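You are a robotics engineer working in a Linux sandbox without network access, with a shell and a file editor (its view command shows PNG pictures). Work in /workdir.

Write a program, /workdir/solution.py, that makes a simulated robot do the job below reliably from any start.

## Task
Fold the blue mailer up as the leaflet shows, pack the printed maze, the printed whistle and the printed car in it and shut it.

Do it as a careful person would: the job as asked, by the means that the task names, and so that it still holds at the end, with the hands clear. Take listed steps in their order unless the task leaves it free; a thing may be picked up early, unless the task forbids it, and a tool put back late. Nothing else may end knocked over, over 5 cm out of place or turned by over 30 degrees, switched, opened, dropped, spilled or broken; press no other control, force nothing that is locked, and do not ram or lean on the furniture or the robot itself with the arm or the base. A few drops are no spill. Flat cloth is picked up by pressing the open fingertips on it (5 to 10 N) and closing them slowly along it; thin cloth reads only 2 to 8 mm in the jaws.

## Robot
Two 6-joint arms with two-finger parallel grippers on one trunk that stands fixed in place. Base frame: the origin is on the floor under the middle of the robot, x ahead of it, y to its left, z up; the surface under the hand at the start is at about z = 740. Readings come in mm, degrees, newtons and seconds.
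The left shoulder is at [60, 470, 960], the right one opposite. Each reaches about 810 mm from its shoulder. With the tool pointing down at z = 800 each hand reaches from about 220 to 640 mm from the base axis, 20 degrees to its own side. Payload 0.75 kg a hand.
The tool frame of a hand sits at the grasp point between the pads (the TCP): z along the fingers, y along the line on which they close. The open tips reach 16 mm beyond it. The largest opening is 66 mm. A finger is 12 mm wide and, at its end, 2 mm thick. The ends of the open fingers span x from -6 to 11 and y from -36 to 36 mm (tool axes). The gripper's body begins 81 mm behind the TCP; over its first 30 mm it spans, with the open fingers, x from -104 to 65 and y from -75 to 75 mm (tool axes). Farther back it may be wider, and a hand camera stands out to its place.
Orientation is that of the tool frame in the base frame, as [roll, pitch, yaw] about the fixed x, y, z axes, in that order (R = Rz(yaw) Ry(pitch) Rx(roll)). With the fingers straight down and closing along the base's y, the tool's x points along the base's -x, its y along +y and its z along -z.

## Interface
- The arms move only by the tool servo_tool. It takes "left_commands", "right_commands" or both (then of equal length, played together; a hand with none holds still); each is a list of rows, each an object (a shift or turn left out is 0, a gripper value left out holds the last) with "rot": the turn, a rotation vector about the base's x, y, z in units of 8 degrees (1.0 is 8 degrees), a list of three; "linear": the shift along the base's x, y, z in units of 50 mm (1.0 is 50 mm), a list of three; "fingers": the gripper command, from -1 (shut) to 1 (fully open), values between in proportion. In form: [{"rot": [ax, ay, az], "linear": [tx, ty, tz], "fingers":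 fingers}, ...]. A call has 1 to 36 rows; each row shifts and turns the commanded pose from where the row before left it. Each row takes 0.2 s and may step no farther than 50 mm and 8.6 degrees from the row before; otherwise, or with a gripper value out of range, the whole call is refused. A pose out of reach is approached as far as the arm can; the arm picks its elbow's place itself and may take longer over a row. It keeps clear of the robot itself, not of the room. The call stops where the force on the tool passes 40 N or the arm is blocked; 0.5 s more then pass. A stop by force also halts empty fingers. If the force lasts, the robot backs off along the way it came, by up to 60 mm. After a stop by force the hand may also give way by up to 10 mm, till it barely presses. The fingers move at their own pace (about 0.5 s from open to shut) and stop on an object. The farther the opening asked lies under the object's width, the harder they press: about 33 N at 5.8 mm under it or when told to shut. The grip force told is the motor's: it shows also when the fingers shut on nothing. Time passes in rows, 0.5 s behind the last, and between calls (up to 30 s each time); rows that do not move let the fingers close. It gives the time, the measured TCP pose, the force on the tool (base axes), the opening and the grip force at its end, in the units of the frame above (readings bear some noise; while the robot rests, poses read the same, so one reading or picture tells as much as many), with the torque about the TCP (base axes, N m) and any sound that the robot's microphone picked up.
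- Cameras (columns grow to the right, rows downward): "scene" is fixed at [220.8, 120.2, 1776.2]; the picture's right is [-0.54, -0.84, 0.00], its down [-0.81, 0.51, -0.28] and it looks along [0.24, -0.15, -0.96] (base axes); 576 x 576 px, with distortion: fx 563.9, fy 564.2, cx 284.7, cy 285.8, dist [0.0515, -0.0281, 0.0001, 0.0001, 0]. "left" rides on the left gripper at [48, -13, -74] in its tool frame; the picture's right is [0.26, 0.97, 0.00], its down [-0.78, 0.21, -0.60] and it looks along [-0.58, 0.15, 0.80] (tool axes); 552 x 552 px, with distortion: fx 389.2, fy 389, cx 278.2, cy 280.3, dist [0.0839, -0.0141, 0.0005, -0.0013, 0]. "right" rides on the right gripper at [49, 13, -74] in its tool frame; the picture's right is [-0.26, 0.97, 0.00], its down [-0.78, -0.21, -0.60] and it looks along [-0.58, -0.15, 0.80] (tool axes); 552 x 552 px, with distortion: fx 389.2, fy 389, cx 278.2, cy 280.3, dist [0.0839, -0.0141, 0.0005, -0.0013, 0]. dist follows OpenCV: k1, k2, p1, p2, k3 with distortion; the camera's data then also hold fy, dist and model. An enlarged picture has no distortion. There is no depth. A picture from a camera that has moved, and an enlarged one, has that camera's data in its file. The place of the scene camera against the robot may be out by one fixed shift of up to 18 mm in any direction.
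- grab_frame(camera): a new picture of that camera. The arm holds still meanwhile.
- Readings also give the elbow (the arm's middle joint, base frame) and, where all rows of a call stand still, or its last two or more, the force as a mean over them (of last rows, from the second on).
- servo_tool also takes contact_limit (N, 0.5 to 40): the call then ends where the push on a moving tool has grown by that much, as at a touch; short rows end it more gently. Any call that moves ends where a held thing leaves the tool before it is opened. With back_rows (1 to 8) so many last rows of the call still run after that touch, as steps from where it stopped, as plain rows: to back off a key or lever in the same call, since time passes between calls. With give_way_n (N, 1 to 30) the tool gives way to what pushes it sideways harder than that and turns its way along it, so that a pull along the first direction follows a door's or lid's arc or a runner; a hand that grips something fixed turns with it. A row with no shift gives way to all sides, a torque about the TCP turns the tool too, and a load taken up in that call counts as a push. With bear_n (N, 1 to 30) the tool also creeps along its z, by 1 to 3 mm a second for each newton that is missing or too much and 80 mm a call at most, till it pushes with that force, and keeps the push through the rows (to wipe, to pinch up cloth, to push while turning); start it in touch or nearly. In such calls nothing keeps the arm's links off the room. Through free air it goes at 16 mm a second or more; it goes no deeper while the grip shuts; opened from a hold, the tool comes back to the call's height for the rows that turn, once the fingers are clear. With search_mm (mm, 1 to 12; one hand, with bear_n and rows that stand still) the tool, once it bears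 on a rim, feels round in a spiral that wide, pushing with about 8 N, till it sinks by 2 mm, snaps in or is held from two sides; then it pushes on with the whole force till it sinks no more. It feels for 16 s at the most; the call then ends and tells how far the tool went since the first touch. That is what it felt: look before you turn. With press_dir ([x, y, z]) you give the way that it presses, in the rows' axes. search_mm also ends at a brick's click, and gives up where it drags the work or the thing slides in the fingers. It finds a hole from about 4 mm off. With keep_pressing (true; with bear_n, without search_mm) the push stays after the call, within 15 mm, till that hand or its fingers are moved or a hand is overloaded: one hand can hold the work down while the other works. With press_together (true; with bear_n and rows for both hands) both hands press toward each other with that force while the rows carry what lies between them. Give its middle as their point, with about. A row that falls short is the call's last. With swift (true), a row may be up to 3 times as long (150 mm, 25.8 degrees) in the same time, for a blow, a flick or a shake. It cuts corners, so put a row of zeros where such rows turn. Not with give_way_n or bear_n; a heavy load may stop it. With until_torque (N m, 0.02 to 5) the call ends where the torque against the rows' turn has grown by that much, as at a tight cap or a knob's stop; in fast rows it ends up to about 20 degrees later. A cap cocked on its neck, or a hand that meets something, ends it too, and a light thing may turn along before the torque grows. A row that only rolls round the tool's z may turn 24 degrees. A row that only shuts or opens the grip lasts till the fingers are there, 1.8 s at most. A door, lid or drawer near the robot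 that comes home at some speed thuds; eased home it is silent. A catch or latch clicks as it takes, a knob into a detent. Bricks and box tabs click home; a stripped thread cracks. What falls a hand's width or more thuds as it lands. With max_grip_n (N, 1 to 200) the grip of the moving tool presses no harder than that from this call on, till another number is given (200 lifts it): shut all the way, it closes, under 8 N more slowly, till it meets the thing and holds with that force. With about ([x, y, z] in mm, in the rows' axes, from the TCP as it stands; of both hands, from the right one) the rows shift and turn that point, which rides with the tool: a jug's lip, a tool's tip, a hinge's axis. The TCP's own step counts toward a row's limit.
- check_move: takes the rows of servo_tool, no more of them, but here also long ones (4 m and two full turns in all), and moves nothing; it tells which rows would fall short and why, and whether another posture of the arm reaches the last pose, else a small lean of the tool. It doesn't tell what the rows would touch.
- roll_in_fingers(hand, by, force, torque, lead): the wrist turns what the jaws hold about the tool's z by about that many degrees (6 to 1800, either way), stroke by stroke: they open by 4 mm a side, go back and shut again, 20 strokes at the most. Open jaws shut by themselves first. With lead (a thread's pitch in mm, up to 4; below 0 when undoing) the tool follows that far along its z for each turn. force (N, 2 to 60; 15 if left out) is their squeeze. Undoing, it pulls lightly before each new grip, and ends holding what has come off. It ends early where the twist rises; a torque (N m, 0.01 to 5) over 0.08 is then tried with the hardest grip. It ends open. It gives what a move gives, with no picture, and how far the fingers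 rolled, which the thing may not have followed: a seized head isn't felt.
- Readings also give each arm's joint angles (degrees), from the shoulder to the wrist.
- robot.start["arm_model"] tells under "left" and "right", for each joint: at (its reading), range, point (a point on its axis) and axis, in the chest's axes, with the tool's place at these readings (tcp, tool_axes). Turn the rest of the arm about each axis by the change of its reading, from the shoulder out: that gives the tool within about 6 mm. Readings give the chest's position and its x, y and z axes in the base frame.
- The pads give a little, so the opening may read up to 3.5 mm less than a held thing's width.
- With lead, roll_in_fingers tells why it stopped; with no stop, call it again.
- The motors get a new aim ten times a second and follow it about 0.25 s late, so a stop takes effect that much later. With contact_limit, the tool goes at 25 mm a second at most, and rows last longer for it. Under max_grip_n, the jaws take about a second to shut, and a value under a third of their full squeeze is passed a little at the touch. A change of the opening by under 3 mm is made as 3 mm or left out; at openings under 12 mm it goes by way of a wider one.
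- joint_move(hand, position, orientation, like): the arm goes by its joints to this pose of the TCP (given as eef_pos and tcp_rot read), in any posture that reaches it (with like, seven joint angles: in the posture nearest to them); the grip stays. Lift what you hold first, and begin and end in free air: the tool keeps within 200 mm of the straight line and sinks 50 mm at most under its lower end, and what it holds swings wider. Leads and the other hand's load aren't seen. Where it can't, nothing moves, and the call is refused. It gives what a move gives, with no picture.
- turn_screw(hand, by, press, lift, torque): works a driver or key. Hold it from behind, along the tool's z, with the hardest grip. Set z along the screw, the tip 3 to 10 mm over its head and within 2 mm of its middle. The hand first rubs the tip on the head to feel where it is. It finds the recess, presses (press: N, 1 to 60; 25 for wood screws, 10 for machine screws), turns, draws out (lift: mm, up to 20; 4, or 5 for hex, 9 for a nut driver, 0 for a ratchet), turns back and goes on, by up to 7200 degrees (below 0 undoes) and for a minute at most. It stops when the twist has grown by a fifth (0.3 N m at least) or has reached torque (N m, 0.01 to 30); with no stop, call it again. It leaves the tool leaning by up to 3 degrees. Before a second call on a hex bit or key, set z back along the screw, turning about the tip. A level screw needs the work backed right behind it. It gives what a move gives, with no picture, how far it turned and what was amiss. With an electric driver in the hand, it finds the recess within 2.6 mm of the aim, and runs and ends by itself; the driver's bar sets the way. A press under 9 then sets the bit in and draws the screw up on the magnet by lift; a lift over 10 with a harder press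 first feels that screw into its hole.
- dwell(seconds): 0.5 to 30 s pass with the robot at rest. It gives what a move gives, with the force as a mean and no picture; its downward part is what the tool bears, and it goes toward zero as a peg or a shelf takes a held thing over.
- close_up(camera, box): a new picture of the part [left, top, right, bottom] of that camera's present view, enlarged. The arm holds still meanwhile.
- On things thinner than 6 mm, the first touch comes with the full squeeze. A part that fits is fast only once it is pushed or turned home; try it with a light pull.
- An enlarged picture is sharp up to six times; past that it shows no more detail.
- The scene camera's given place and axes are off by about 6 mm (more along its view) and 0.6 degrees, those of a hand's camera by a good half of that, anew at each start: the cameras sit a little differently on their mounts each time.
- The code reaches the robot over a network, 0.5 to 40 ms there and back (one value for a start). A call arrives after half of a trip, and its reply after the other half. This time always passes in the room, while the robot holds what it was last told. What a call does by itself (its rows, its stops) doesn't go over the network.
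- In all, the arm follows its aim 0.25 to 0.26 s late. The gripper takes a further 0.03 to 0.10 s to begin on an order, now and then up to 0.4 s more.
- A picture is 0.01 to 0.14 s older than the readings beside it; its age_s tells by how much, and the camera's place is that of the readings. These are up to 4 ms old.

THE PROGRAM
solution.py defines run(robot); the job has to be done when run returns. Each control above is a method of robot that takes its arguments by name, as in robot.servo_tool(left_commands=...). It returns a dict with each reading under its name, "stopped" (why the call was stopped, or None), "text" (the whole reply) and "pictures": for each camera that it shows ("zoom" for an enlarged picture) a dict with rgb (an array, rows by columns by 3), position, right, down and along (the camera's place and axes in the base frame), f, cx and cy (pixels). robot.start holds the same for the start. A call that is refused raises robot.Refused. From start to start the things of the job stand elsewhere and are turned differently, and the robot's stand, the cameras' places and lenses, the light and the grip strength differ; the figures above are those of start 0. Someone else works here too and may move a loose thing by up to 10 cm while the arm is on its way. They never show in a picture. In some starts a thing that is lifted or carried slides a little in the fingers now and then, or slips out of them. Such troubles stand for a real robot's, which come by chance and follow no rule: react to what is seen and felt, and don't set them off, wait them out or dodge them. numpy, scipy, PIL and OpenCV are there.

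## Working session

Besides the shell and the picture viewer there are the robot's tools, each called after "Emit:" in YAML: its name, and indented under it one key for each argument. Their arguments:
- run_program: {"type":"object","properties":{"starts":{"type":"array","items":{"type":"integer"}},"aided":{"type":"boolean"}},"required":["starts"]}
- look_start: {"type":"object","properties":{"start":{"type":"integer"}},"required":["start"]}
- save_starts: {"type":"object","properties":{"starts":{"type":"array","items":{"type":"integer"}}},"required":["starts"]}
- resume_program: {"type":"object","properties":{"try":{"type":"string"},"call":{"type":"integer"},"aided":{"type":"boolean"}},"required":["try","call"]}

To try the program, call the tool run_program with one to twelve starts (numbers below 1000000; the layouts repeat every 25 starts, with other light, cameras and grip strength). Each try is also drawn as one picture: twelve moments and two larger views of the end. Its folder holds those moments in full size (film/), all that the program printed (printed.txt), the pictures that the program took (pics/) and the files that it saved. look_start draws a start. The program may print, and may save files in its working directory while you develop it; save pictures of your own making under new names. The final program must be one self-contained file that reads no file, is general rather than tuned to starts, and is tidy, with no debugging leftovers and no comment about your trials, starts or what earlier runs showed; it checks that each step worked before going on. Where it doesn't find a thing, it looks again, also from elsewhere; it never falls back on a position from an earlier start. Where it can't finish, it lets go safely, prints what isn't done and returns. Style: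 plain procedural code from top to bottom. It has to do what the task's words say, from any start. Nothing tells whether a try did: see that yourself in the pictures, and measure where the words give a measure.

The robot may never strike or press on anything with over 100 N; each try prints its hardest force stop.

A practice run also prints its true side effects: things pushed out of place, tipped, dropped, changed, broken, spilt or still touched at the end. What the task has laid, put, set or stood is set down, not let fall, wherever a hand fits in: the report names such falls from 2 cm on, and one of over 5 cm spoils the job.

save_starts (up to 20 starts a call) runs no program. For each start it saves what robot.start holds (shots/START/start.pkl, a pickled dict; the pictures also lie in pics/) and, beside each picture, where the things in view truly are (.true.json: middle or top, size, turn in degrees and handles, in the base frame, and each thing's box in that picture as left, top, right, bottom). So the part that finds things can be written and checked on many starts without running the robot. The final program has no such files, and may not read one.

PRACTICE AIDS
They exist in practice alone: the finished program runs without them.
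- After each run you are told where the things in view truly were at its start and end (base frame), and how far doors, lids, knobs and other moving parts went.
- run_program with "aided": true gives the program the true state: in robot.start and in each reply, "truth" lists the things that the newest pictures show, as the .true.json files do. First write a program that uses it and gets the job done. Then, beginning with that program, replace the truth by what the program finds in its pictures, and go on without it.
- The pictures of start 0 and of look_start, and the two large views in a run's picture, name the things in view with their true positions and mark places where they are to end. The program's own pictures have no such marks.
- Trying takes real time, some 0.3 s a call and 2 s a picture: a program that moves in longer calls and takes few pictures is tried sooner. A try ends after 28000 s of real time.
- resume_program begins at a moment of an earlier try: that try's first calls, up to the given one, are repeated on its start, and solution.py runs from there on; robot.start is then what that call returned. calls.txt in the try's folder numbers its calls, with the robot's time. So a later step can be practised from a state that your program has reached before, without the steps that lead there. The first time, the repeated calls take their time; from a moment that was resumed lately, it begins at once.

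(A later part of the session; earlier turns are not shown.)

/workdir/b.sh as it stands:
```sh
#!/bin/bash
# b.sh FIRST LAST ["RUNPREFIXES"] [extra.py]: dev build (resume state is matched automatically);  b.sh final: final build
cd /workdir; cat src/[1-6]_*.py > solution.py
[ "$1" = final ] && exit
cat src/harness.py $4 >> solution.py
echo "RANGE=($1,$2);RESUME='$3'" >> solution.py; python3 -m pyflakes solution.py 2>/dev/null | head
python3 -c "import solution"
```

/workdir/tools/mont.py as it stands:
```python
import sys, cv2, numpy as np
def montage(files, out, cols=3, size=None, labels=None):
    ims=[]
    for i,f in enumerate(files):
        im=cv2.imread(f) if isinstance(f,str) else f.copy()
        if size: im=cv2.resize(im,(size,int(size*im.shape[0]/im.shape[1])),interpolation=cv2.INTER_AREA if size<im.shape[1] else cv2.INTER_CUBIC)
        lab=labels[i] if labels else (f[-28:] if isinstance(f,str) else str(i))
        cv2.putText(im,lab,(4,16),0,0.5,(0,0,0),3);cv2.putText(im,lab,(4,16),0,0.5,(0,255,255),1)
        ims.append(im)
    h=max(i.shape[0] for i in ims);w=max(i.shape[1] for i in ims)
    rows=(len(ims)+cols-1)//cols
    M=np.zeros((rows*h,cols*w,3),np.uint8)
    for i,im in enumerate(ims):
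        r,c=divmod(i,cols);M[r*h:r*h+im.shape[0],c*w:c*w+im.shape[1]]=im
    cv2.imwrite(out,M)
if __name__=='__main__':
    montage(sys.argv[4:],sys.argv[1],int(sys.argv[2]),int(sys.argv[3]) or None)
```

View /workdir/runs/103_start39887/film.png

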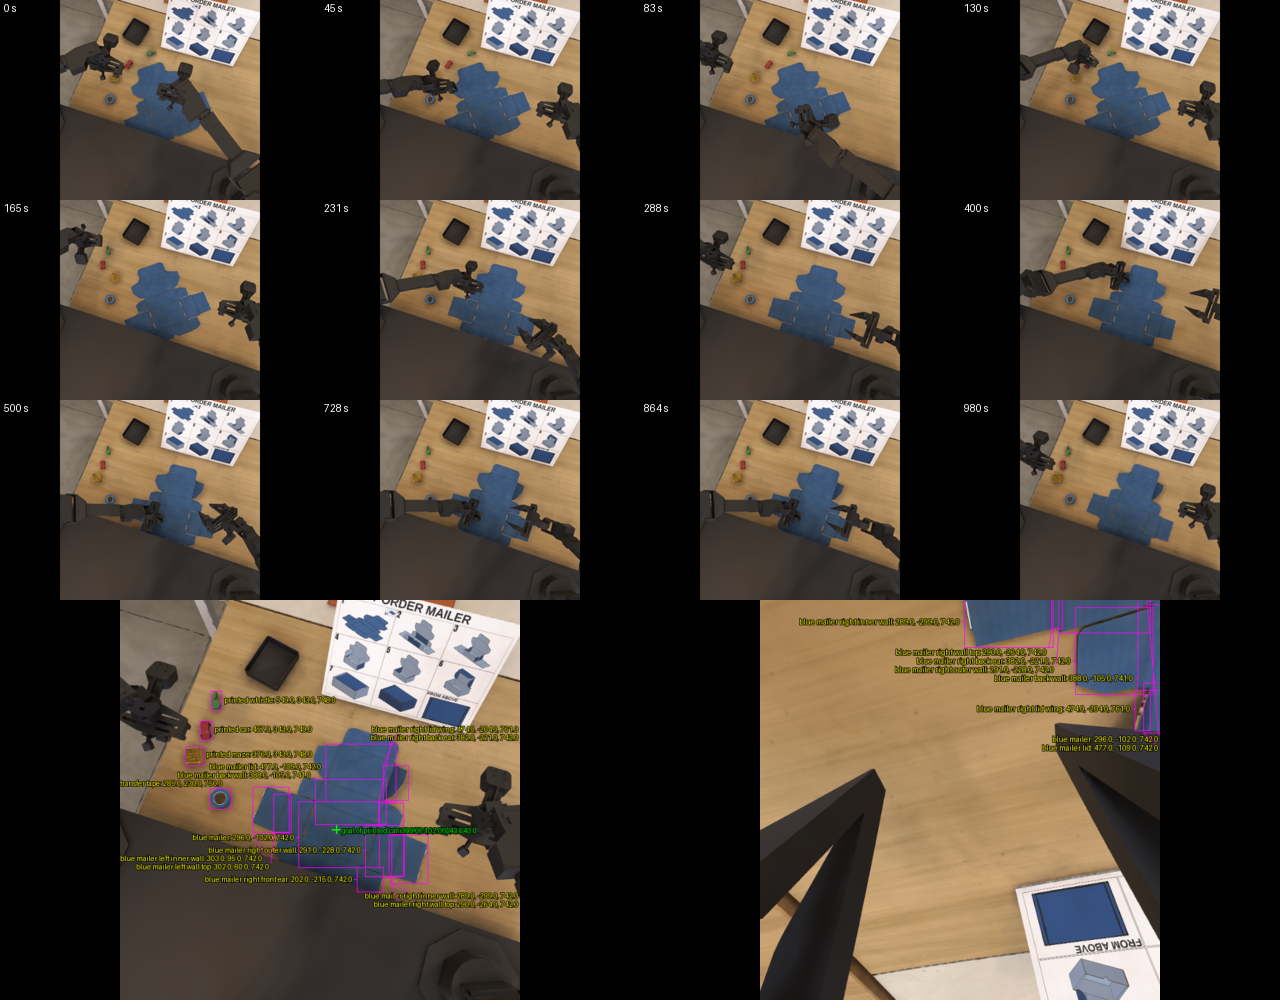

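```bash
cd /workdir
./b.sh 0 4 && sed -n '/^def work/,/^def /p;/^def hold/,/^def /p;/^def go(/,/^def /p;/^def pry(/,/^def /p' src/*.py && cat tools/tip.py tools/lg.py | head -80
```

```text
def go(hand, stops, step=15, jaws=None, push=0 * Z, **options):
    """Move through the stops on straight lines, step mm a row."""
    play({hand: straight_way(S.goal[hand], stops, step)}, jaws, {hand: push}, **options)


def stay(hand, rows=2, **options):
def hold(hand, name):
    """Press the mailer down with one hand, and see with the other that it has stayed where it was."""
    if (S.holder, S.hold) == (hand, name):
        return
    if S.holder == hand:
        retreat(hand)
    let_go()
    park(OTHER[hand])
    place, leaning, width, force = HOLDS[name]
    tips = touching(at(hand, place - 4 * S.goes[name, 'slipped'] * V, leaning), width)
    entry = [up(tips, 80)]
    if name == 'under tuck':
        entry.insert(0, shift(in_base(hand, (-26, 0, 25))) @ entry[0])
    fly(hand, entry[0], width)
    S.holder, S.hold = hand, name
    go(hand, entry)
    bear_down(hand, tips, force)
    if true_pose(hand)[2, 3] < tips[2, 3] - 9:
        S.goes[name, 'slipped'] += 1  # the next go presses farther in
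        raise Setback('the fingers have slipped off the mailer')
    before = S.box
    look(OTHER[hand])
    if not is_at(before, 12, 4):
        raise Setback('the mailer has moved')


def is_at(goal, distance=8, angle=2.5):
def pry(hand, name, hinge, outward, length, leaning, top, force):
    """Tip a flap up off the table by pushing a fingertip on its cut edge; the other hand leans against the push.

    Too light a push lets the tip slip and too hard a one shifts the mailer, so further goes try both ways.
    A flap that has come up, but not far enough, is taken higher.
    """
    force *= (1, 1.2, 0.8)[S.goes[name, 'pry'] % 3]
    top += 7 * (S.angles[name] > 4)
    S.goes[name, 'pry'] += 1
    outward, root = in_base(hand, outward), at(hand, hinge, leaning)

    def edge(radius, angle=0, height=0):
        return finger_at(shift(radius * (cos(angle) * outward + sin(angle) * Z) + height * Z) @ root, outward)

    def toward_hinge(tips):
        return force * unit(root[:3, 3] - finger_at(tips, -outward)[:3, 3])

    fly(hand, edge(length + 8, 0, 45), OPEN)
    go(hand, [edge(length + 7, 0, 8)], 12)
    go(hand, [edge(length + 7)], 3)
    stay(hand, push=-5 * Z)
    root, length = up(root, settle(hand, -Z)), length - 2
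    holder, weight = S.holder, S.push[S.holder]
    play({hand: straight_way(S.goal[hand], [edge(length)] * 3, 2), holder: [S.goal[holder]]},
         pushes={hand: lambda tips: -force * outward * np.clip(1 - gap(tips, edge(length))[0] / 8, 0, 0.7) - Z,
                 holder: weight + 0.6 * force * outward})
    rising = np.r_[sweep(0, 4, 0.6), sweep(4, top, 5.5)]  # slowly at first, until the tip has slid up to the edge
    go(hand, [edge(length, angle) for angle in rising], 9, push=toward_hinge)
    dwell(6)
    play({hand: [edge(length + 3, top)], holder: [S.goal[holder]]}, pushes={holder: weight})
    go(hand, [edge(length + 17, top), edge(length + 30, top, 30)], 8)
    S.angles[name] = 0.6 * top - 8


def pry_wing():
def work(what, done, action, hand=None, ranges=None, tries=4):
    """Repeat an action until the pictures show its result. hand looks at the mailer after each go."""
    for _ in range(tries):
        if done():
            return
        if S.place is not None:
            bring_to(S.place, 14, 4)
        attempt(action)
        if hand:
            check(hand, ranges)
    if not done():
        raise GiveUp(what)


def bent(name, least):
import sys,pickle;sys.path.insert(0,'/workdir')
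import numpy as np
np.set_printoptions(precision=1,suppress=True,linewidth=200)
from numpy.linalg import inv
def show(run,a,b,h='left'):
    L=pickle.load(open('/workdir/runs/%s/log.pkl'%run,'rb'))
    for l in L:
        if a<=l['n']<=b:
            B=l['B'];g=inv(B)@l['goal'][h];t=inv(B)@l['true'][h];e=inv(l['box'])@l['goal'][h]
            print(l['n'],l['by'],'goal(est box)',e[:3,3],'goal',g[:3,3],'true',t[:3,3],'F',l['read'][h+'_ft_force'],'drift',l['drift'][h],'box',B[:2,3])
show(sys.argv[1],int(sys.argv[2]),int(sys.argv[3]),*sys.argv[4:])
"""lg.py RUN a b names...: truth angles, forces and tracking per call"""
from v import *
r,a,b=sys.argv[1],int(sys.argv[2]),int(sys.argv[3]);inv=np.linalg.inv
for l in log(r):
    if a<=l['n']<=b and l['name']!='grab_frame':
        A={short(k):v for k,v in l['A'].items()};s='%d %s %s r%d'%(l['n'],l['by'][:11],''.join(h[0] for h in l['hands']),l['rows'])
        if l['B'] is not None: s+=' B%.0f,%.0f,%.1f'%(*l['B'][:2,3],P.bearing(l['B'][:2,0]))
        for h in (l['hands'] or []):
            if l['by']=='fly': continue
            T=inv(l['box'])@l['true'][h];G=inv(l['box'])@l['goal'][h];s+=' %s%s d%s F%s w%.0f'%(h[0],T[:3,3].round().astype(int),(T-G)[:3,3],np.round(l['read'][h+'_ft_force']).astype(int),l['read'][h+'_width'])
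        print(s,*['%s=%.0f'%(k,A[k]) for k in sys.argv[4:]])
```

Emit:
run_program:
  starts: [39887]
  aided: true

```text
start 39887: the program ran to its end; ended at 421 s after 201 calls; force stops 0; side effects: none; picture: runs/104_start39887/film.png
truly, at the start (base frame, mm): blue mailer middle [303.0, -90.0, 741.0], turned -52.0 degrees; printed maze middle [410.0, 249.0, 748.0], turned -173.0 degrees; blue mailer inside top [306.0, -88.0, 743.0], turned -52.0 degrees; printed whistle middle [606.0, 103.0, 748.0], turned -78.0 degrees; printed car middle [505.0, 205.0, 749.0], turned 166.0 degrees; transfer tape middle [285.0, 230.0, 750.0], turned -99.0 degrees; blue mailer left lid wing middle [380.0, 106.0, 741.0], turned to 0.0 degrees (shut 90.0, open 0.0); blue mailer back wall middle [375.0, -33.0, 741.0], turned to -0.0 degrees (shut 90.0, open 0.0); blue mailer right outer wall middle [381.0, -189.0, 741.0], turned to -0.0 degrees (shut 90.0, open 0.0); blue mailer left back ear middle [301.0, 57.0, 741.0], turned to 0.0 degrees (shut 90.0, open 0.0); blue mailer front wall middle [231.0, -147.0, 741.0], turned to 0.0 degrees (shut 90.0, open 0.0); blue mailer right back ear middle [446.0, -126.0, 741.0], turned to 0.0 degrees (shut 90.0, open 0.0); blue mailer right wall top middle [403.0, -217.0, 741.0], turned to 0.0 degrees (shut 90.0, open 0.0); blue mailer right front ear middle [304.0, -237.0, 741.0], turned to -0.0 degrees (shut 90.0, open 0.0); blue mailer left outer wall middle [225.0, 8.0, 741.0], turned to -0.0 degrees (shut 90.0, open 0.0); blue mailer tuck flap middle [513.0, 76.0, 741.0], turned to -0.0 degrees (shut 90.0, open 0.0)
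truly, at the end (base frame, mm): blue mailer middle [395.0, -108.0, 742.0], turned -90.0 degrees; printed maze middle [376.0, 344.0, 748.0], turned -155.0 degrees; blue mailer inside top [399.0, -108.0, 743.0], turned -90.0 degrees; printed whistle middle [548.0, 343.0, 748.0], turned 8.0 degrees; printed car middle [456.0, 341.0, 749.0], turned -155.0 degrees; blue mailer right front ear middle [304.0, -224.0, 742.0], turned to 0.1 degrees (shut 90.0, open 0.0); blue mailer right inner wall middle [394.0, -306.0, 742.0], turned to -0.0 degrees (shut 90.0, open 0.0); blue mailer right wall top middle [394.0, -270.0, 742.0], turned to 0.7 degrees (shut 90.0, open 0.0); blue mailer right outer wall middle [394.0, -234.0, 741.0], turned to -0.0 degrees (shut 90.0, open 0.0); blue mailer right back ear middle [477.0, -225.0, 762.0], turned to 0.0 degrees (shut 90.0, open 0.0); transfer tape middle [285.0, 230.0, 750.0], turned -99.0 degrees; blue mailer front wall middle [303.0, -108.0, 742.0], turned to 0.1 degrees (shut 90.0, open 0.0); blue mailer right lid wing middle [539.0, -212.0, 830.0], turned to 28.0 degrees (shut 90.0, open 0.0); blue mailer back wall middle [478.0, -109.0, 763.0], turned to 41.0 degrees (shut 90.0, open 0.0); blue mailer lid middle [546.0, -109.0, 821.0], turned to -0.6 degrees (shut 90.0, open 0.0); blue mailer left inner wall middle [395.0, 89.0, 742.0], turned to -0.0 degrees (shut 90.0, open 0.0)
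truly, parts that move: blue mailer left lid wing turns from 90 (shut) to 0 (open) degrees: 0 at the start, 0 to 0.3 on the way, 0.3 at the end; blue mailer back wall turns from 90 (shut) to 0 (open) degrees: -0 at the start, -0.1 to 90.1 on the way, 41 at the end; blue mailer right outer wall turns from 90 (shut) to 0 (open) degrees: -0 at the start, -0.1 to 0.2 on the way, -0 at the end; blue mailer left back ear turns from 90 (shut) to 0 (open) degrees: 0 at the start, -0.1 to 0.2 on the way, 0.1 at the end; blue mailer front wall turns from 90 (shut) to 0 (open) degrees: 0 at the start, 0 to 0.1 on the way, 0.1 at the end; blue mailer right back ear turns from 90 (shut) to 0 (open) degrees: 0 at the start, -0.1 to 0.1 on the way, 0 at the end; blue mailer right wall top turns from 90 (shut) to 0 (open) degrees: 0 at the start, 0 to 0.9 on the way, 0.7 at the end; blue mailer right front ear turns from 90 (shut) to 0 (open) degrees: -0 at the start, -0 to 0.1 on the way, 0.1 at the end
ok
```

```bash
cd /workdir && awk 'NR>=150 && NR<=215' runs/103_start39887/calls.txt | cut -c1-200; ls runs/103_start39887/pics | grep png | tr '\n' ' '; python3 tools/lg.py 104,39887 150 185 back wingR | cut -c1-200
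```

```text
150 289.7 s servo_tool
151 289.7 s grab_frame
152 292.9 s servo_tool
153 297.6 s servo_tool
154 298.9 s servo_tool
155 300.0 s servo_tool
156 301.0 s servo_tool
157 301.9 s servo_tool
158 302.8 s servo_tool
159 304.1 s servo_tool
160 305.3 s servo_tool
161 306.2 s servo_tool
162 307.1 s servo_tool
163 308.1 s servo_tool
164 310.2 s servo_tool
165 312.1 s servo_tool
166 315.1 s servo_tool
167 318.8 s servo_tool
168 318.8 s grab_frame
169 320.7 s servo_tool
170 320.7 s grab_frame
171 323.9 s servo_tool
172 328.5 s servo_tool
173 329.9 s servo_tool
174 331.0 s servo_tool
175 331.9 s servo_tool
176 332.8 s servo_tool
177 333.8 s servo_tool
178 335.1 s servo_tool
179 336.2 s servo_tool
180 337.1 s servo_tool
181 338.1 s servo_tool
182 339.0 s servo_tool
183 341.1 s servo_tool
184 342.9 s servo_tool
185 345.6 s servo_tool
186 349.3 s servo_tool
187 349.4 s grab_frame
188 351.1 s servo_tool
189 351.1 s grab_frame
190 356.6 s servo_tool
191 360.4 s servo_tool
192 361.1 s servo_tool
193 362.7 s servo_tool
194 363.9 s servo_tool
195 364.8 s servo_tool
196 365.7 s servo_tool
197 366.6 s servo_tool
198 370.8 s servo_tool
199 370.8 s grab_frame
200 372.7 s servo_tool
201 372.7 s grab_frame
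202 378.0 s servo_tool
203 379.3 s servo_tool
204 380.5 s servo_tool
205 381.4 s servo_tool
206 383.3 s servo_tool
207 386.7 s servo_tool
208 393.2 s dwell
209 394.1 s servo_tool
210 396.0 s servo_tool
211 400.0 s servo_tool
212 400.1 s grab_frame
213 402.0 s servo_tool
214 402.0 s grab_frame
215 408.0 s servo_tool
000_left.png 000_right.png 000_scene.png 003_scene.png 006_left.png 008_left.png 011_left.png 014_left.png 016_left.png 020_left.png 024_left.png 028_left.png 032_right.png 035_right.png 037_right.png 040_right.png 042_right.png 045_right.png 047_right.png 051_right.png 054_scene.png 057_left.png 059_left.png 074_left.png 077_left.png 092_left.png 094_left.png 109_left.png 113_right.png 115_right.png 134_right.png 136_right.png 156_right.png 158_right.png 177_right.png 179_right.png 197_right.png 200_right.png 218_right.png 220_right.png 231_right.png 233_right.png 246_right.png 248_right.png 260_right.png 262_right.png 274_right.png 276_right.png 285_right.png 288_right.png 309_right.png 311_right.png 322_right.png 324_right.png 333_right.png 335_right.png 344_right.png 346_right.png 355_right.png 357_right.png 366_right.png 368_right.png 377_right.png 379_right.png 388_right.png 390_right.png 399_right.png 401_right.png 410_right.png 412_right.png 422_right.png 424_right.png 150 pry r r14 B294,-103,-2.0 r[193 -85  50] d[-1.7  5.2  6.6] F[ -3 -11   3] w66 back=-0 wingR=49
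151 pry  r0 B294,-103,-2.0 back=-0 wingR=54
152 pry lr r1 B294,-103,-2.0 l[188  65   2] d[-1.9 -2.4 -0.5] F[ 3 -4 23] w0 r[195 -92  49] d[-0.5 -0.2  4.1] F[ 8  4 -4] w66 back=-0 wingR=27
153 pry r r7 B294,-103,-2.0 r[ 196 -112   98] d[0.9 0.  4.9] F[-1  1 -5] w66 back=-0 wingR=27
154 fly r r15 B294,-103,-2.0 back=-0 wingR=27
156 fly r r6 B294,-103,-2.0 back=-0 wingR=27
158 retreat l r13 B294,-103,-2.0 l[189  64  90] d[-0.5 -2.2  3.3] F[ 0  0 -5] w0 back=-0 wingR=27
159 fly r r22 B294,-103,-2.0 back=-0 wingR=27
160 fly l r7 B294,-103,-2.1 back=-0 wingR=27
161 hold l r1 B294,-103,-2.1 l[-29  45  87] d[-1.5  0.2  1.1] F[ 3 -7 -4] w0 back=-0 wingR=27
162 bear_down l r5 B294,-103,-2.1 l[-31  45  13] d[-3.  -0.2 -2.4] F[-2  3  3] w0 back=-0 wingR=27
163 bear_down l r3 B294,-103,-2.1 l[-31  42   6] d[-2.5 -2.7  0. ] F[-3  5  4] w0 back=-0 wingR=27
164 bear_down l r2 B294,-103,-2.1 l[-31  42   5] d[-2.5 -2.9 -0.9] F[-2  0 11] w0 back=-0 wingR=27
165 bear l r2 B294,-103,-2.1 l[-31  42   5] d[-2.6 -3.  -0.1] F[-1  0 14] w0 back=-0 wingR=27
166 bear l r2 B294,-103,-2.1 l[-31  42   4] d[-2.7 -2.9 -0.2] F[ 1 -4 21] w0 back=-0 wingR=27
167 fly r r15 B294,-103,-2.1 back=-0 wingR=27
169 fly r r7 B294,-103,-2.1 back=-0 wingR=27
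171 fly r r14 B294,-103,-2.0 back=-0 wingR=27
172 lift_lid r r4 B294,-103,-2.0 r[ 190 -142   38] d[1.1 0.3 0.7] F[-7 -2  4] w66 back=-0 wingR=27
173 lift_lid r r23 B295,-102,-1.6 r[180 -74  53] d[ 2.1 -3.7 -0.3] F[ 4 -2  2] w66 back=6 wingR=34
174 lift_lid r r32 B298,-100,1.2 r[ 31 -76 133] d[ 2.8 -1.1  1.6] F[ 8  0 -6] w66 back=89 wingR=29
175 lift_lid  r0 B298,-100,1.2 back=90 wingR=29
176 lift_lid r r18 B298,-100,1.2 r[ 131 -170  111] d[-1.1  0.5  1.7] F[ 6  1 -4] w66 back=46 wingR=28
177 fly r r20 B298,-100,1.2 back=46 wingR=28
179 fly r r6 B298,-100,1.2 back=46 wingR=28
181 retreat l r13 B298,-100,1.3 l[-29  42  88] d[-0.7 -2.2  2.2] F[-1  0 -4] w0 back=46 wingR=28
182 fly l r15 B298,-100,1.1 back=46 wingR=28
183 fly l r10 B298,-100,1.3 back=46 wingR=28
184 fly r r20 B298,-100,1.2 back=46 wingR=28
185 bear_down l r4 B298,-100,1.2 l[-14 139  11] d[-3.5 -1.5 -2. ] F[0 0 3] w0 back=46 wingR=28
```

```bash
cd /workdir && P=runs/103_start39887/pics; python3 tools/mont.py view/m.png 4 400 $P/218_right.png $P/220_right.png $P/231_right.png $P/233_right.png $P/246_right.png $P/248_right.png $P/260_right.png $P/262_right.png $P/274_right.png $P/276_right.png $P/285_right.png $P/288_right.png; awk 'NR>=215 && NR<=300' runs/103_start39887/calls.txt | awk '{printf "%s:%s:%s ", $1,$2,substr($4,1,1)}'; cat tools/rt.py | head -60
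```

```text
215:408.0:s 216:409.3:s 217:410.4:s 218:411.3:s 219:413.3:s 220:417.0:s 221:423.5:d 222:424.3:s 223:426.4:s 224:430.5:s 225:430.5:g 226:432.3:s 227:432.3:g 228:436.5:s 229:441.5:s 230:443.5:s 231:444.2:s 232:445.8:s 233:446.9:s 234:447.8:s 235:448.8:s 236:449.5:s 237:453.6:s 238:453.6:g 239:455.4:s 240:455.4:g 241:460.4:s 242:461.7:s 243:466.9:s 244:473.8:s 245:489.4:d 246:493.5:s 247:498.5:s 248:498.5:g 249:500.3:s 250:500.3:g 251:504.5:s 252:508.1:s 253:510.9:s 254:511.6:j 255:516.3:s 256:517.6:s 257:518.8:s 258:519.7:s 259:520.6:s 260:521.5:s 261:522.9:s 262:524.0:s 263:524.9:s 264:525.9:s 265:526.8:s 266:528.9:s 267:530.7:s 268:533.4:s 269:537.2:s 270:537.2:g 271:539.0:s 272:539.0:g 273:544.4:s 274:548.0:s 275:548.8:s 276:550.3:s 277:551.4:s 278:552.4:s 279:553.3:s 280:554.2:s 281:557.9:s 282:558.0:g 283:560.0:s 284:560.0:g 285:563.8:s 286:565.1:s 287:570.2:s 288:577.2:s 289:592.7:d 290:596.8:s 291:601.7:s 292:601.7:g 293:603.5:s 294:603.6:g 295:609.1:s 296:610.4:s 297:615.5:s 298:622.5:s 299:638.0:d 300:642.1:s """rt.py UNAIDEDRUN AIDEDRUN STEP hand pic,pic ...: replay the tracker for a side wall"""
import sys,glob,pickle,json,cv2,numpy as np
exec(''.join(open(f).read() for f in sorted(glob.glob('/workdir/src/[1-6]_*.py'))))
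def load(aided,step):
    vars(S).update(pickle.load(open('runs/%s/snaps.pkl'%aided,'rb'))[step][1])
def pic(run,n,hand):
    p='runs/%s/pics/%03d_%s.png'%(run,n,hand);j=json.load(open(p[:-3]+'json'));j['rgb']=cv2.imread(p)[...,::-1]
    q=inverse(hand,camera_pose(j)@inv(S.given_mount[hand]))
    return make_view(j,forward(hand,q+S.offsets[hand])@S.mount[hand])
def show(hand): return ' '.join('%s=%.0f'%(n,S.angles[hand+' '+n]) for n in('outer','top','inner','wing','front ear','back ear'))+' front=%.0f back=%.0f'%(S.angles['front'],S.angles['back'])+' box %.0f,%.0f,%.1f'%(*S.box[:2,3],bearing(S.box[:2,0]))
```

View /workdir/view/m.png

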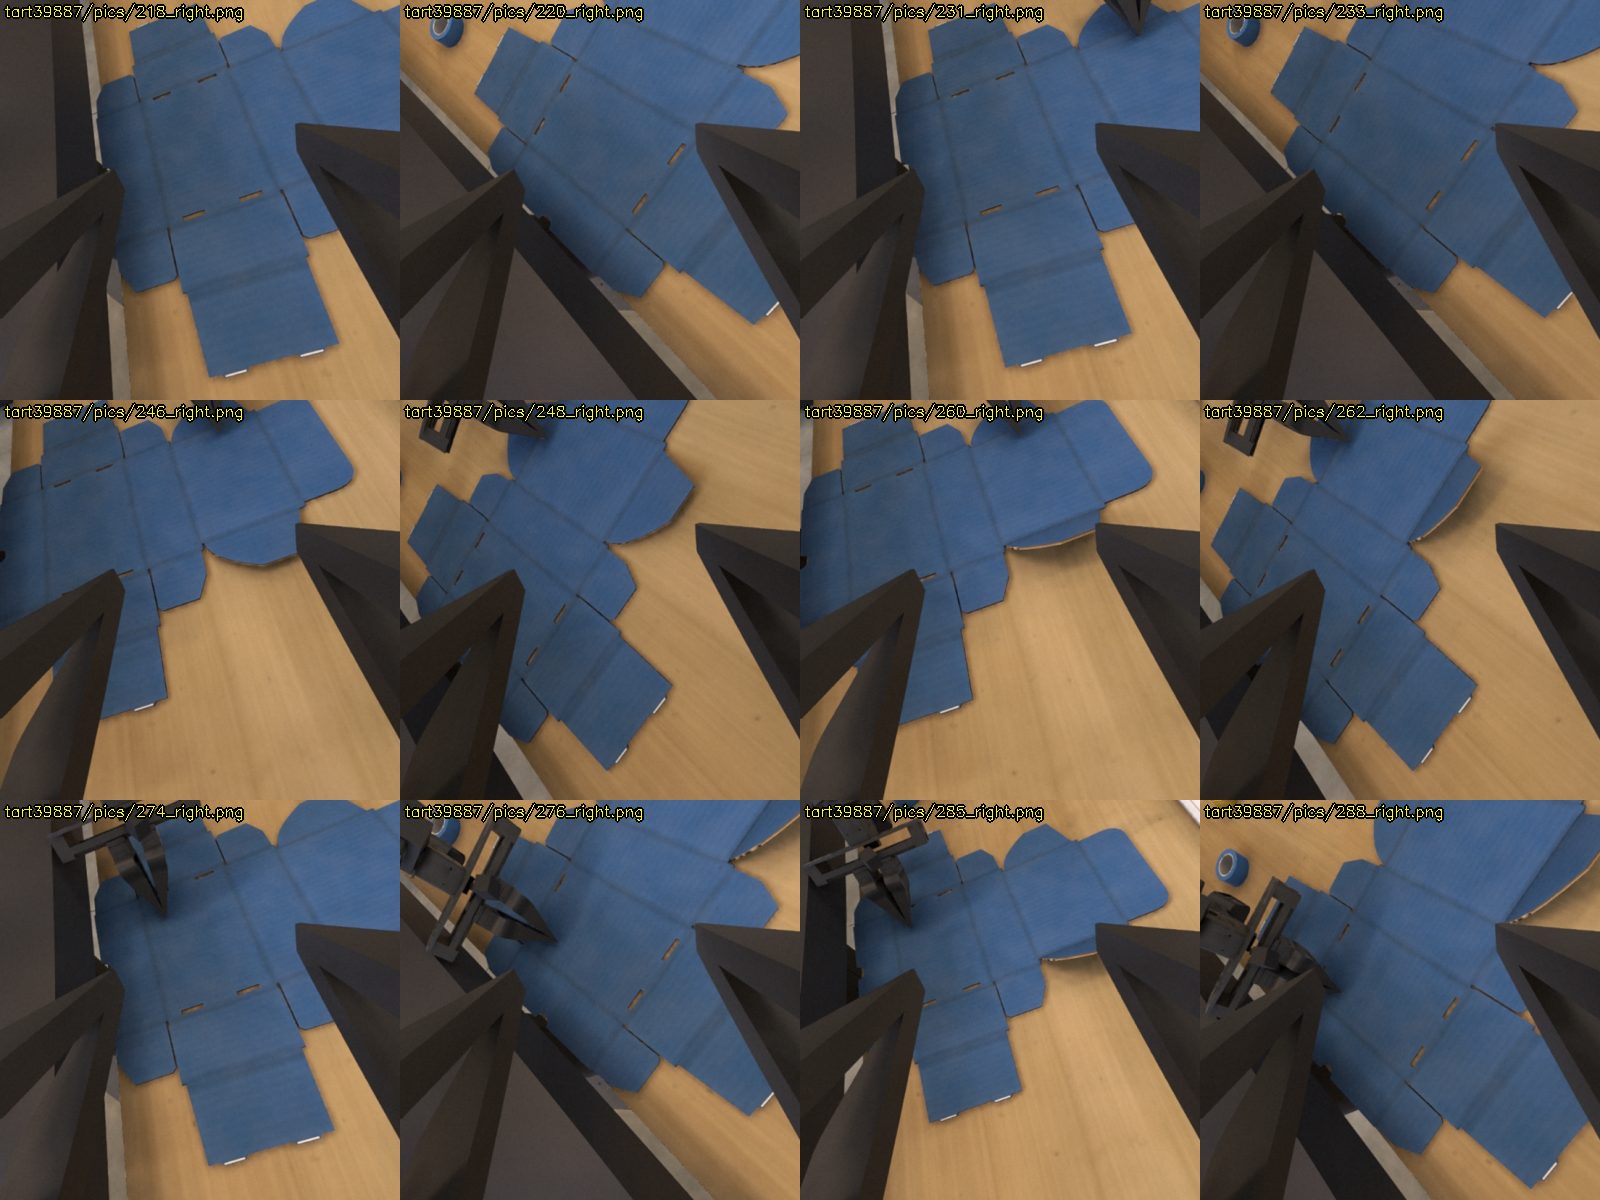

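```bash
cd /workdir && sed -n '1,140p' src/4_fold.py; sed -n '/^def flatten_wing/,/^def /p' src/4_fold.py; grep -n "WING_W\|^CARD\|^WALL_U\|^OPEN" src/1_model.py; cat exp/x4.py; cat b.sh
```

```text
# ---------------------------------------------------------------- holding and sliding the mailer

# Where a hand presses the mailer on the table: place, leaning, jaws, force. The open ones straddle the front wall.
HOLDS = {
    'lid': ((190, 68, CARD), (36, 5, 90), 0, 20),
    'floor': ((-28, 45, CARD), (28, 0, 90), 0, 18),
    'inner wall': ((0, 205, CARD), (15, 0, 180), 0, 15),
    'mid floor': ((0, 22, CARD), (32, 5, -20), 0, 23),
    'outer wall': ((30, 150, CARD), (30, 0, 180), 0, 24),
    'tray': ((-62, 45, CARD), (8, -5, 102), OPEN, 24),
    'under tuck': ((-74, 20, CARD), (8, -1, 90), OPEN, 22),
    'wall top': ((-12, 89, HEIGHT + CARD), (80, 0, -90), OPEN, 12),  # with the fingers' sides: a tip would dig in
}
MOST_FORCE = 33  # the reading includes the joints' friction, and the robot stops at 40
LID_JAWS = 44


def in_base(hand, direction):
    """A direction in a hand's own box coordinates, in the base frame."""
    return S.box[:3, :3] @ np.multiply(direction, [1, SIDE[hand], 1])


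def touching(tips, width):
    """The pose raised so that the lowest corner of the fingertips is at the height their middle had."""
    return up(tips, 5.5 * abs(tips[2, 0]) + (width / 2 + 1) * abs(tips[2, 1]))


def settle(hand, direction):
    """Take the place where the hand came to rest along a direction as its goal; return how far short that is."""
    short = np.clip(held_back(hand, direction), -5, 16)
    S.goal[hand] = shift(-short * direction) @ S.goal[hand]
    return short


def bear(hand, force):
    """Push down with a force, or as near to it as the reading allows."""
    stay(hand, push=-0.7 * force * Z)
    spare = MOST_FORCE - norm(S.reading[hand + '_ft_force'])
    stay(hand, push=-min(force, 0.7 * force + spare / 1.3) * Z)


def bear_down(hand, tips, force):
    """Lower the hand till it touches at about the given pose, and press there."""
    go(hand, [up(tips, 10)])
    go(hand, [tips], 4)
    stay(hand, push=-10 * Z)
    settle(hand, -Z)
    bear(hand, force)


def let_go():
    """Take away the hand that holds the mailer down."""
    if S.holder:
        hand = S.holder
        retreat(hand)
        park(hand)


def hold(hand, name):
    """Press the mailer down with one hand, and see with the other that it has stayed where it was."""
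    if (S.holder, S.hold) == (hand, name):
        return
    if S.holder == hand:
        retreat(hand)
    let_go()
    park(OTHER[hand])
    place, leaning, width, force = HOLDS[name]
    tips = touching(at(hand, place - 4 * S.goes[name, 'slipped'] * V, leaning), width)
    entry = [up(tips, 80)]
    if name == 'under tuck':
        entry.insert(0, shift(in_base(hand, (-26, 0, 25))) @ entry[0])
    fly(hand, entry[0], width)
    S.holder, S.hold = hand, name
    go(hand, entry)
    bear_down(hand, tips, force)
    if true_pose(hand)[2, 3] < tips[2, 3] - 9:
        S.goes[name, 'slipped'] += 1  # the next go presses farther in
        raise Setback('the fingers have slipped off the mailer')
    before = S.box
    look(OTHER[hand])
    if not is_at(before, 12, 4):
        raise Setback('the mailer has moved')


def is_at(goal, distance=8, angle=2.5):
    return all(np.less(gap(S.box, goal), (distance, angle)))


def drag_way(hand, spots, goal):
    """Fingertip poses that take one of the spots along as the mailer slides to the goal."""
    for out in (20, 35):
        for u, w in spots:
            points = [apply(blend(S.box, goal, share), [u, SIDE[hand] * w, CARD]) for share in np.linspace(0, 1, 9)]
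            way = [touching(pose(tilt(hand, out, 0, 180), point), 0) for point in points]
            if all(252 < tips[0, 3] < 520 and reachable(hand, tips, 6) and reachable(hand, up(tips, 60), 6)
                   for tips in way):
                return way
    return None


def drag(goal, spots):
    """Slide the mailer toward the goal with a fingertip of each hand pressed on it."""
    let_go()
    for share in (1, 0.5, 0.25):
        ways = {hand: drag_way(hand, spots, blend(S.box, goal, share)) for hand in SIDE}
        if all(ways.values()) and all(a[1, 3] - b[1, 3] > 135 for a, b in zip(ways['left'], ways['right'])):
            break
    else:
        raise Setback('no spots to drag the mailer by')
    for hand, way in ways.items():
        fly(hand, up(way[0], 60), 0)
    pushes = {}
    for hand, way in ways.items():
        bear_down(hand, way[0], 7)
        ways[hand] = straight_way(S.goal[hand], [up(tips, S.goal[hand][2, 3] - tips[2, 3]) for tips in way[1:]], 8)
        pushes[hand] = -7 * Z + 5 * unit(way[-1][:3, 3] - way[0][:3, 3])
    S.box = blend(S.box, goal, share)
    for hand in SIDE:
        S.trail[hand] = [up(S.goal[hand], 60)]
    play(ways, pushes=pushes)
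    play({hand: straight_way(S.goal[hand], [up(S.goal[hand], 8), up(S.goal[hand], 60)], 12) for hand in SIDE})
    for hand in SIDE:
        S.trail[hand] = []
    park('left')


def pull(goal):
    """Slide the mailer to the goal by its standing front wall."""
    let_go()
    park('left')
    start, tips = S.box, S.box @ panel_frame('front') @ pose(axes(U + 0.2 * V, -V), [-WALL_U - HEIGHT + 16, -42, 0])
    fly('right', back(tips, 60), 40)
    go('right', [tips], 10)
    stay('right', 4, jaws=0)
    S.box = goal
    go('right', [blend(start, goal, share) @ inv(start) @ tips for share in np.linspace(0, 1, 7)[1:]], 8)
    stay('right', 3, jaws=40)
    go('right', [back(S.goal['right'], 60)])


def flatten_wing(hand):
    """Bend a lid wing back out of the way of the side wall that has to pass it."""
    hold(OTHER[hand], 'tray')
    name = hand + ' wing'
    peak = S.peaks['flat wing'] = S.peaks.get('flat wing', -21) - 6

    def place(angle, away=0):
        point = apply(panel_frame(name, {name: angle}), [LID_U + 55, SIDE[hand] * (WING_W + 44), 5 + away])
        return at(hand, point * [1, SIDE[hand], 1], (75, 15, 110))

    start = place(S.angles[name], 15)
    fly(hand, back(start, 50), 0)
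    go(hand, [start], 12)
    go(hand, [place(angle) for angle in sweep(S.angles[name], peak, 8)], 6)
    dwell(8)
    go(hand, [place(0, 12), back(place(0, 12), 60)], 10)
    S.angles[name] = 0


def pry_side(hand):
26:CARD = 3.0
27:OPEN = 66.0
120:WALL_U, WALL_W, HEIGHT = 59.0, 93.2, 65.0  # hinges of the walls, and their height
121:EAR_W, WING_W, LID_U, TUCK_U = 89.8, 82.2, 124.0, 238.6
153:                ('wing', 'lid', WING_W, WING, 1)):
_sb=side_bend
def side_bend(hand): return _sb(hand)+4
#!/bin/bash
# b.sh FIRST LAST ["RUNPREFIXES"] [extra.py]: dev build (resume state is matched automatically);  b.sh final: final build
cd /workdir; cat src/[1-6]_*.py > solution.py
[ "$1" = final ] && exit
cat src/harness.py $4 >> solution.py
echo "RANGE=($1,$2);RESUME='$3'" >> solution.py; python3 -m pyflakes solution.py 2>/dev/null | head
python3 -c "import solution"
```

```bash
cd /workdir && sed -n '1,175p' src/6_main.py; sed -n '/^def check/,/^def /p;/^def search_angle/,/^def /p' src/*.py
```

```text
# ---------------------------------------------------------------- the job

FLAT_PLACE = flat_pose(298, -100, 0)  # the flat blank clears the leaflet here
WORK_PLACE = flat_pose(395, -100, 0)  # here the hands have room in front of the mailer
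PACKING_PLACE = flat_pose(395, -15, 0)  # here the left hand reaches into it


def recover():
    """Bring both hands out of the work, empty, to where they rest."""
    with suppress(Setback):
        put_back()
    for hand in sorted(SIDE, key=lambda hand: hand == S.holder):
        for leave in (release, retreat, park):
            with suppress(Setback):
                leave(hand)


def release(hand):
    if S.reading[hand + '_gripper_force'] > 5 and opening(hand) > 1:
        stay(hand, 3, jaws=min(opening(hand) + 20, OPEN), max_grip_n=200)


def attempt(action, *arguments):
    try:
        action(*arguments)
    except Setback:
        recover()


def check(hand, ranges=None):
    """See the mailer anew; if that fails, once more with both hands clear, and then with the other hand."""
    for looking in (hand, hand, OTHER[hand]):
        try:
            return look(looking, ranges)
        except Setback:
            recover()
    raise GiveUp('the mailer is not to be seen')


def bring_to(place, distance=8, angle=2.5):
    """Slide the mailer until it is seen to be at the place where the next steps are done."""
    S.place = place
    for _ in range(5):
        if is_at(place, distance, angle):
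            return
        attempt(slide, place)
        check('right')
    if not is_at(place, 30, 10):
        raise GiveUp('the mailer could not be slid into place')


def work(what, done, action, hand=None, ranges=None, tries=4):
    """Repeat an action until the pictures show its result. hand looks at the mailer after each go."""
    for _ in range(tries):
        if done():
            return
        if S.place is not None:
            bring_to(S.place, 14, 4)
        attempt(action)
        if hand:
            check(hand, ranges)
    if not done():
        raise GiveUp(what)


def bent(name, least):
    return lambda: S.angles[name] >= least


def begin(robot):
    """Set up what is known, and take both hands to where they rest."""
    S.robot, S.reading = robot, robot.start
    S.offsets, S.slack, S.drift = ({hand: np.zeros(6) for hand in SIDE} for _ in range(3))
    S.given_mount = {hand: inv(read_pose(hand)) @ camera_pose(robot.start['pictures'][hand]) for hand in SIDE}
    S.mount = dict(S.given_mount)
    S.command, S.goal, S.push, S.trail, S.bare_view, S.toys, S.peaks = ({} for _ in range(7))
    S.unsure, S.goes = set(), Counter()
    S.angles = dict.fromkeys(NAMES[1:], 0.0)
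    S.holder = S.hold = S.place = None
    S.clicks, S.carrying = 0, False
    for hand in SIDE:
        jump(hand, rest_pose(hand))


def clear_table():
    """Move the toys to where the folding hands will not meet them."""
    for name in TOY_WIDTH:
        work(f'the {name} could not be moved out of the way', lambda: name in S.toys and is_waiting(name),
             lambda: set_aside(name), tries=5)
    park('left')


def place_blank():
    check('right')
    bring_to(FLAT_PLACE)


def start_back_wall():
    def action():
        if S.angles['right wing'] > 14:
            lift_lid()
        else:
            pry_wing()

    work('the back wall could not be raised', bent('back', 28), action, 'right',
         {'back': (0, 70), 'right wing': (-5, 45)}, tries=12)
    bring_to(WORK_PLACE)


def raise_back_wall():
    work('the back wall does not stand', bent('back', 84), fold_back, 'right',
         {'back': (30, 110), 'right back ear': (-35, 15), 'left back ear': (-35, 15)})


def raise_front_wall():
    def action():
        if S.angles['front'] > 8:
            lift_front()
        else:
            pry_front()

    work('the front wall could not be raised', bent('front', 28), action, 'right', {'front': (0, 70)}, tries=12)
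    work('the front wall does not stand', bent('front', 84), fold_front, 'right',
         {'front': (20, 110), 'right front ear': (-35, 15), 'left front ear': (-35, 15)})


def fold_ears(hand):
    for end in ('back', 'front'):
        name = f'{hand} {end} ear'
        work(f'the {name} is not folded in', bent(name, 72), lambda: fold_ear(hand, end), hand,
             {end: (65, 100), name: (-30, 120)})


def side_bend(hand):
    return sum(S.angles[hand + ' ' + part] for part in ('outer', 'top', 'inner'))


def fold_side(hand):
    """Raise a side wall, roll its inner wall over the ears and press its tabs into the floor."""
    outer, clicks = hand + ' outer', S.clicks

    def start():
        if side_bend(hand) > (10 if S.goes[hand + ' inner', 'pry'] < 3 else 7):  # room for a finger under it
            lift_side(hand)
        else:
            pry_side(hand)

    def rolled():
        return S.angles[outer] >= 80 and S.angles[hand + ' top'] > 30

    def finish():
        if rolled():
            latch_side(hand)
        else:
            roll_side(hand)

    def latched():
        return rolled() and S.clicks >= clicks + 2 and S.goes[hand, 'latch'] > 0

    if hand == 'left':
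        for end in ('back', 'front'):
            work(f'the {end} wall leans out', bent(end, 84), lambda: straighten(end), hand, {end: (65, 100)})
    else:
        work('the right wing is in the way', lambda: S.angles['right wing'] < 4, lambda: flatten_wing(hand), hand,
             {'right wing': (-25, 30)})
    work(f'the {hand} side could not be raised', bent(outer, 30), start, hand,
         {outer: (0, 70), hand + ' inner': (-5, 110)}, tries=12)
    work(f'the tabs of the {hand} side did not click home', latched, finish, hand, {outer: (30, 100)}, tries=7)


def pack_toys():
    bring_to(PACKING_PLACE)
    for name in TOY_SLOT:
        work(f'the {name} is not packed', lambda: is_packed(name), lambda: pack(name), tries=6)
    check('left')
def search_angle(views, box, angles, name, low, high):
    """The fold angle between low and high whose edges fit the pictures best."""
    values = np.arange(low, high + 0.1, 1.25)
    scores = [sum(edge_score(view, visible_edges(view, frames), slack_pixels(view, box, 2.5)) for view in views)
              for frames in (panel_frames(box, {**angles, name: value}) for value in values)]
    return values[np.argmax(scores - 0.07 * abs(values - angles[name]))]


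def locate_edges(image, pixels, normals, reach):
def check_grip(name):
    if opening('left') < 10:
        raise Setback(f'the {name} is not in the fingers')


def set_down(name, tips, approach):
def check(hand, ranges=None):
    """See the mailer anew; if that fails, once more with both hands clear, and then with the other hand."""
    for looking in (hand, hand, OTHER[hand]):
        try:
            return look(looking, ranges)
        except Setback:
            recover()
    raise GiveUp('the mailer is not to be seen')


def bring_to(place, distance=8, angle=2.5):
```

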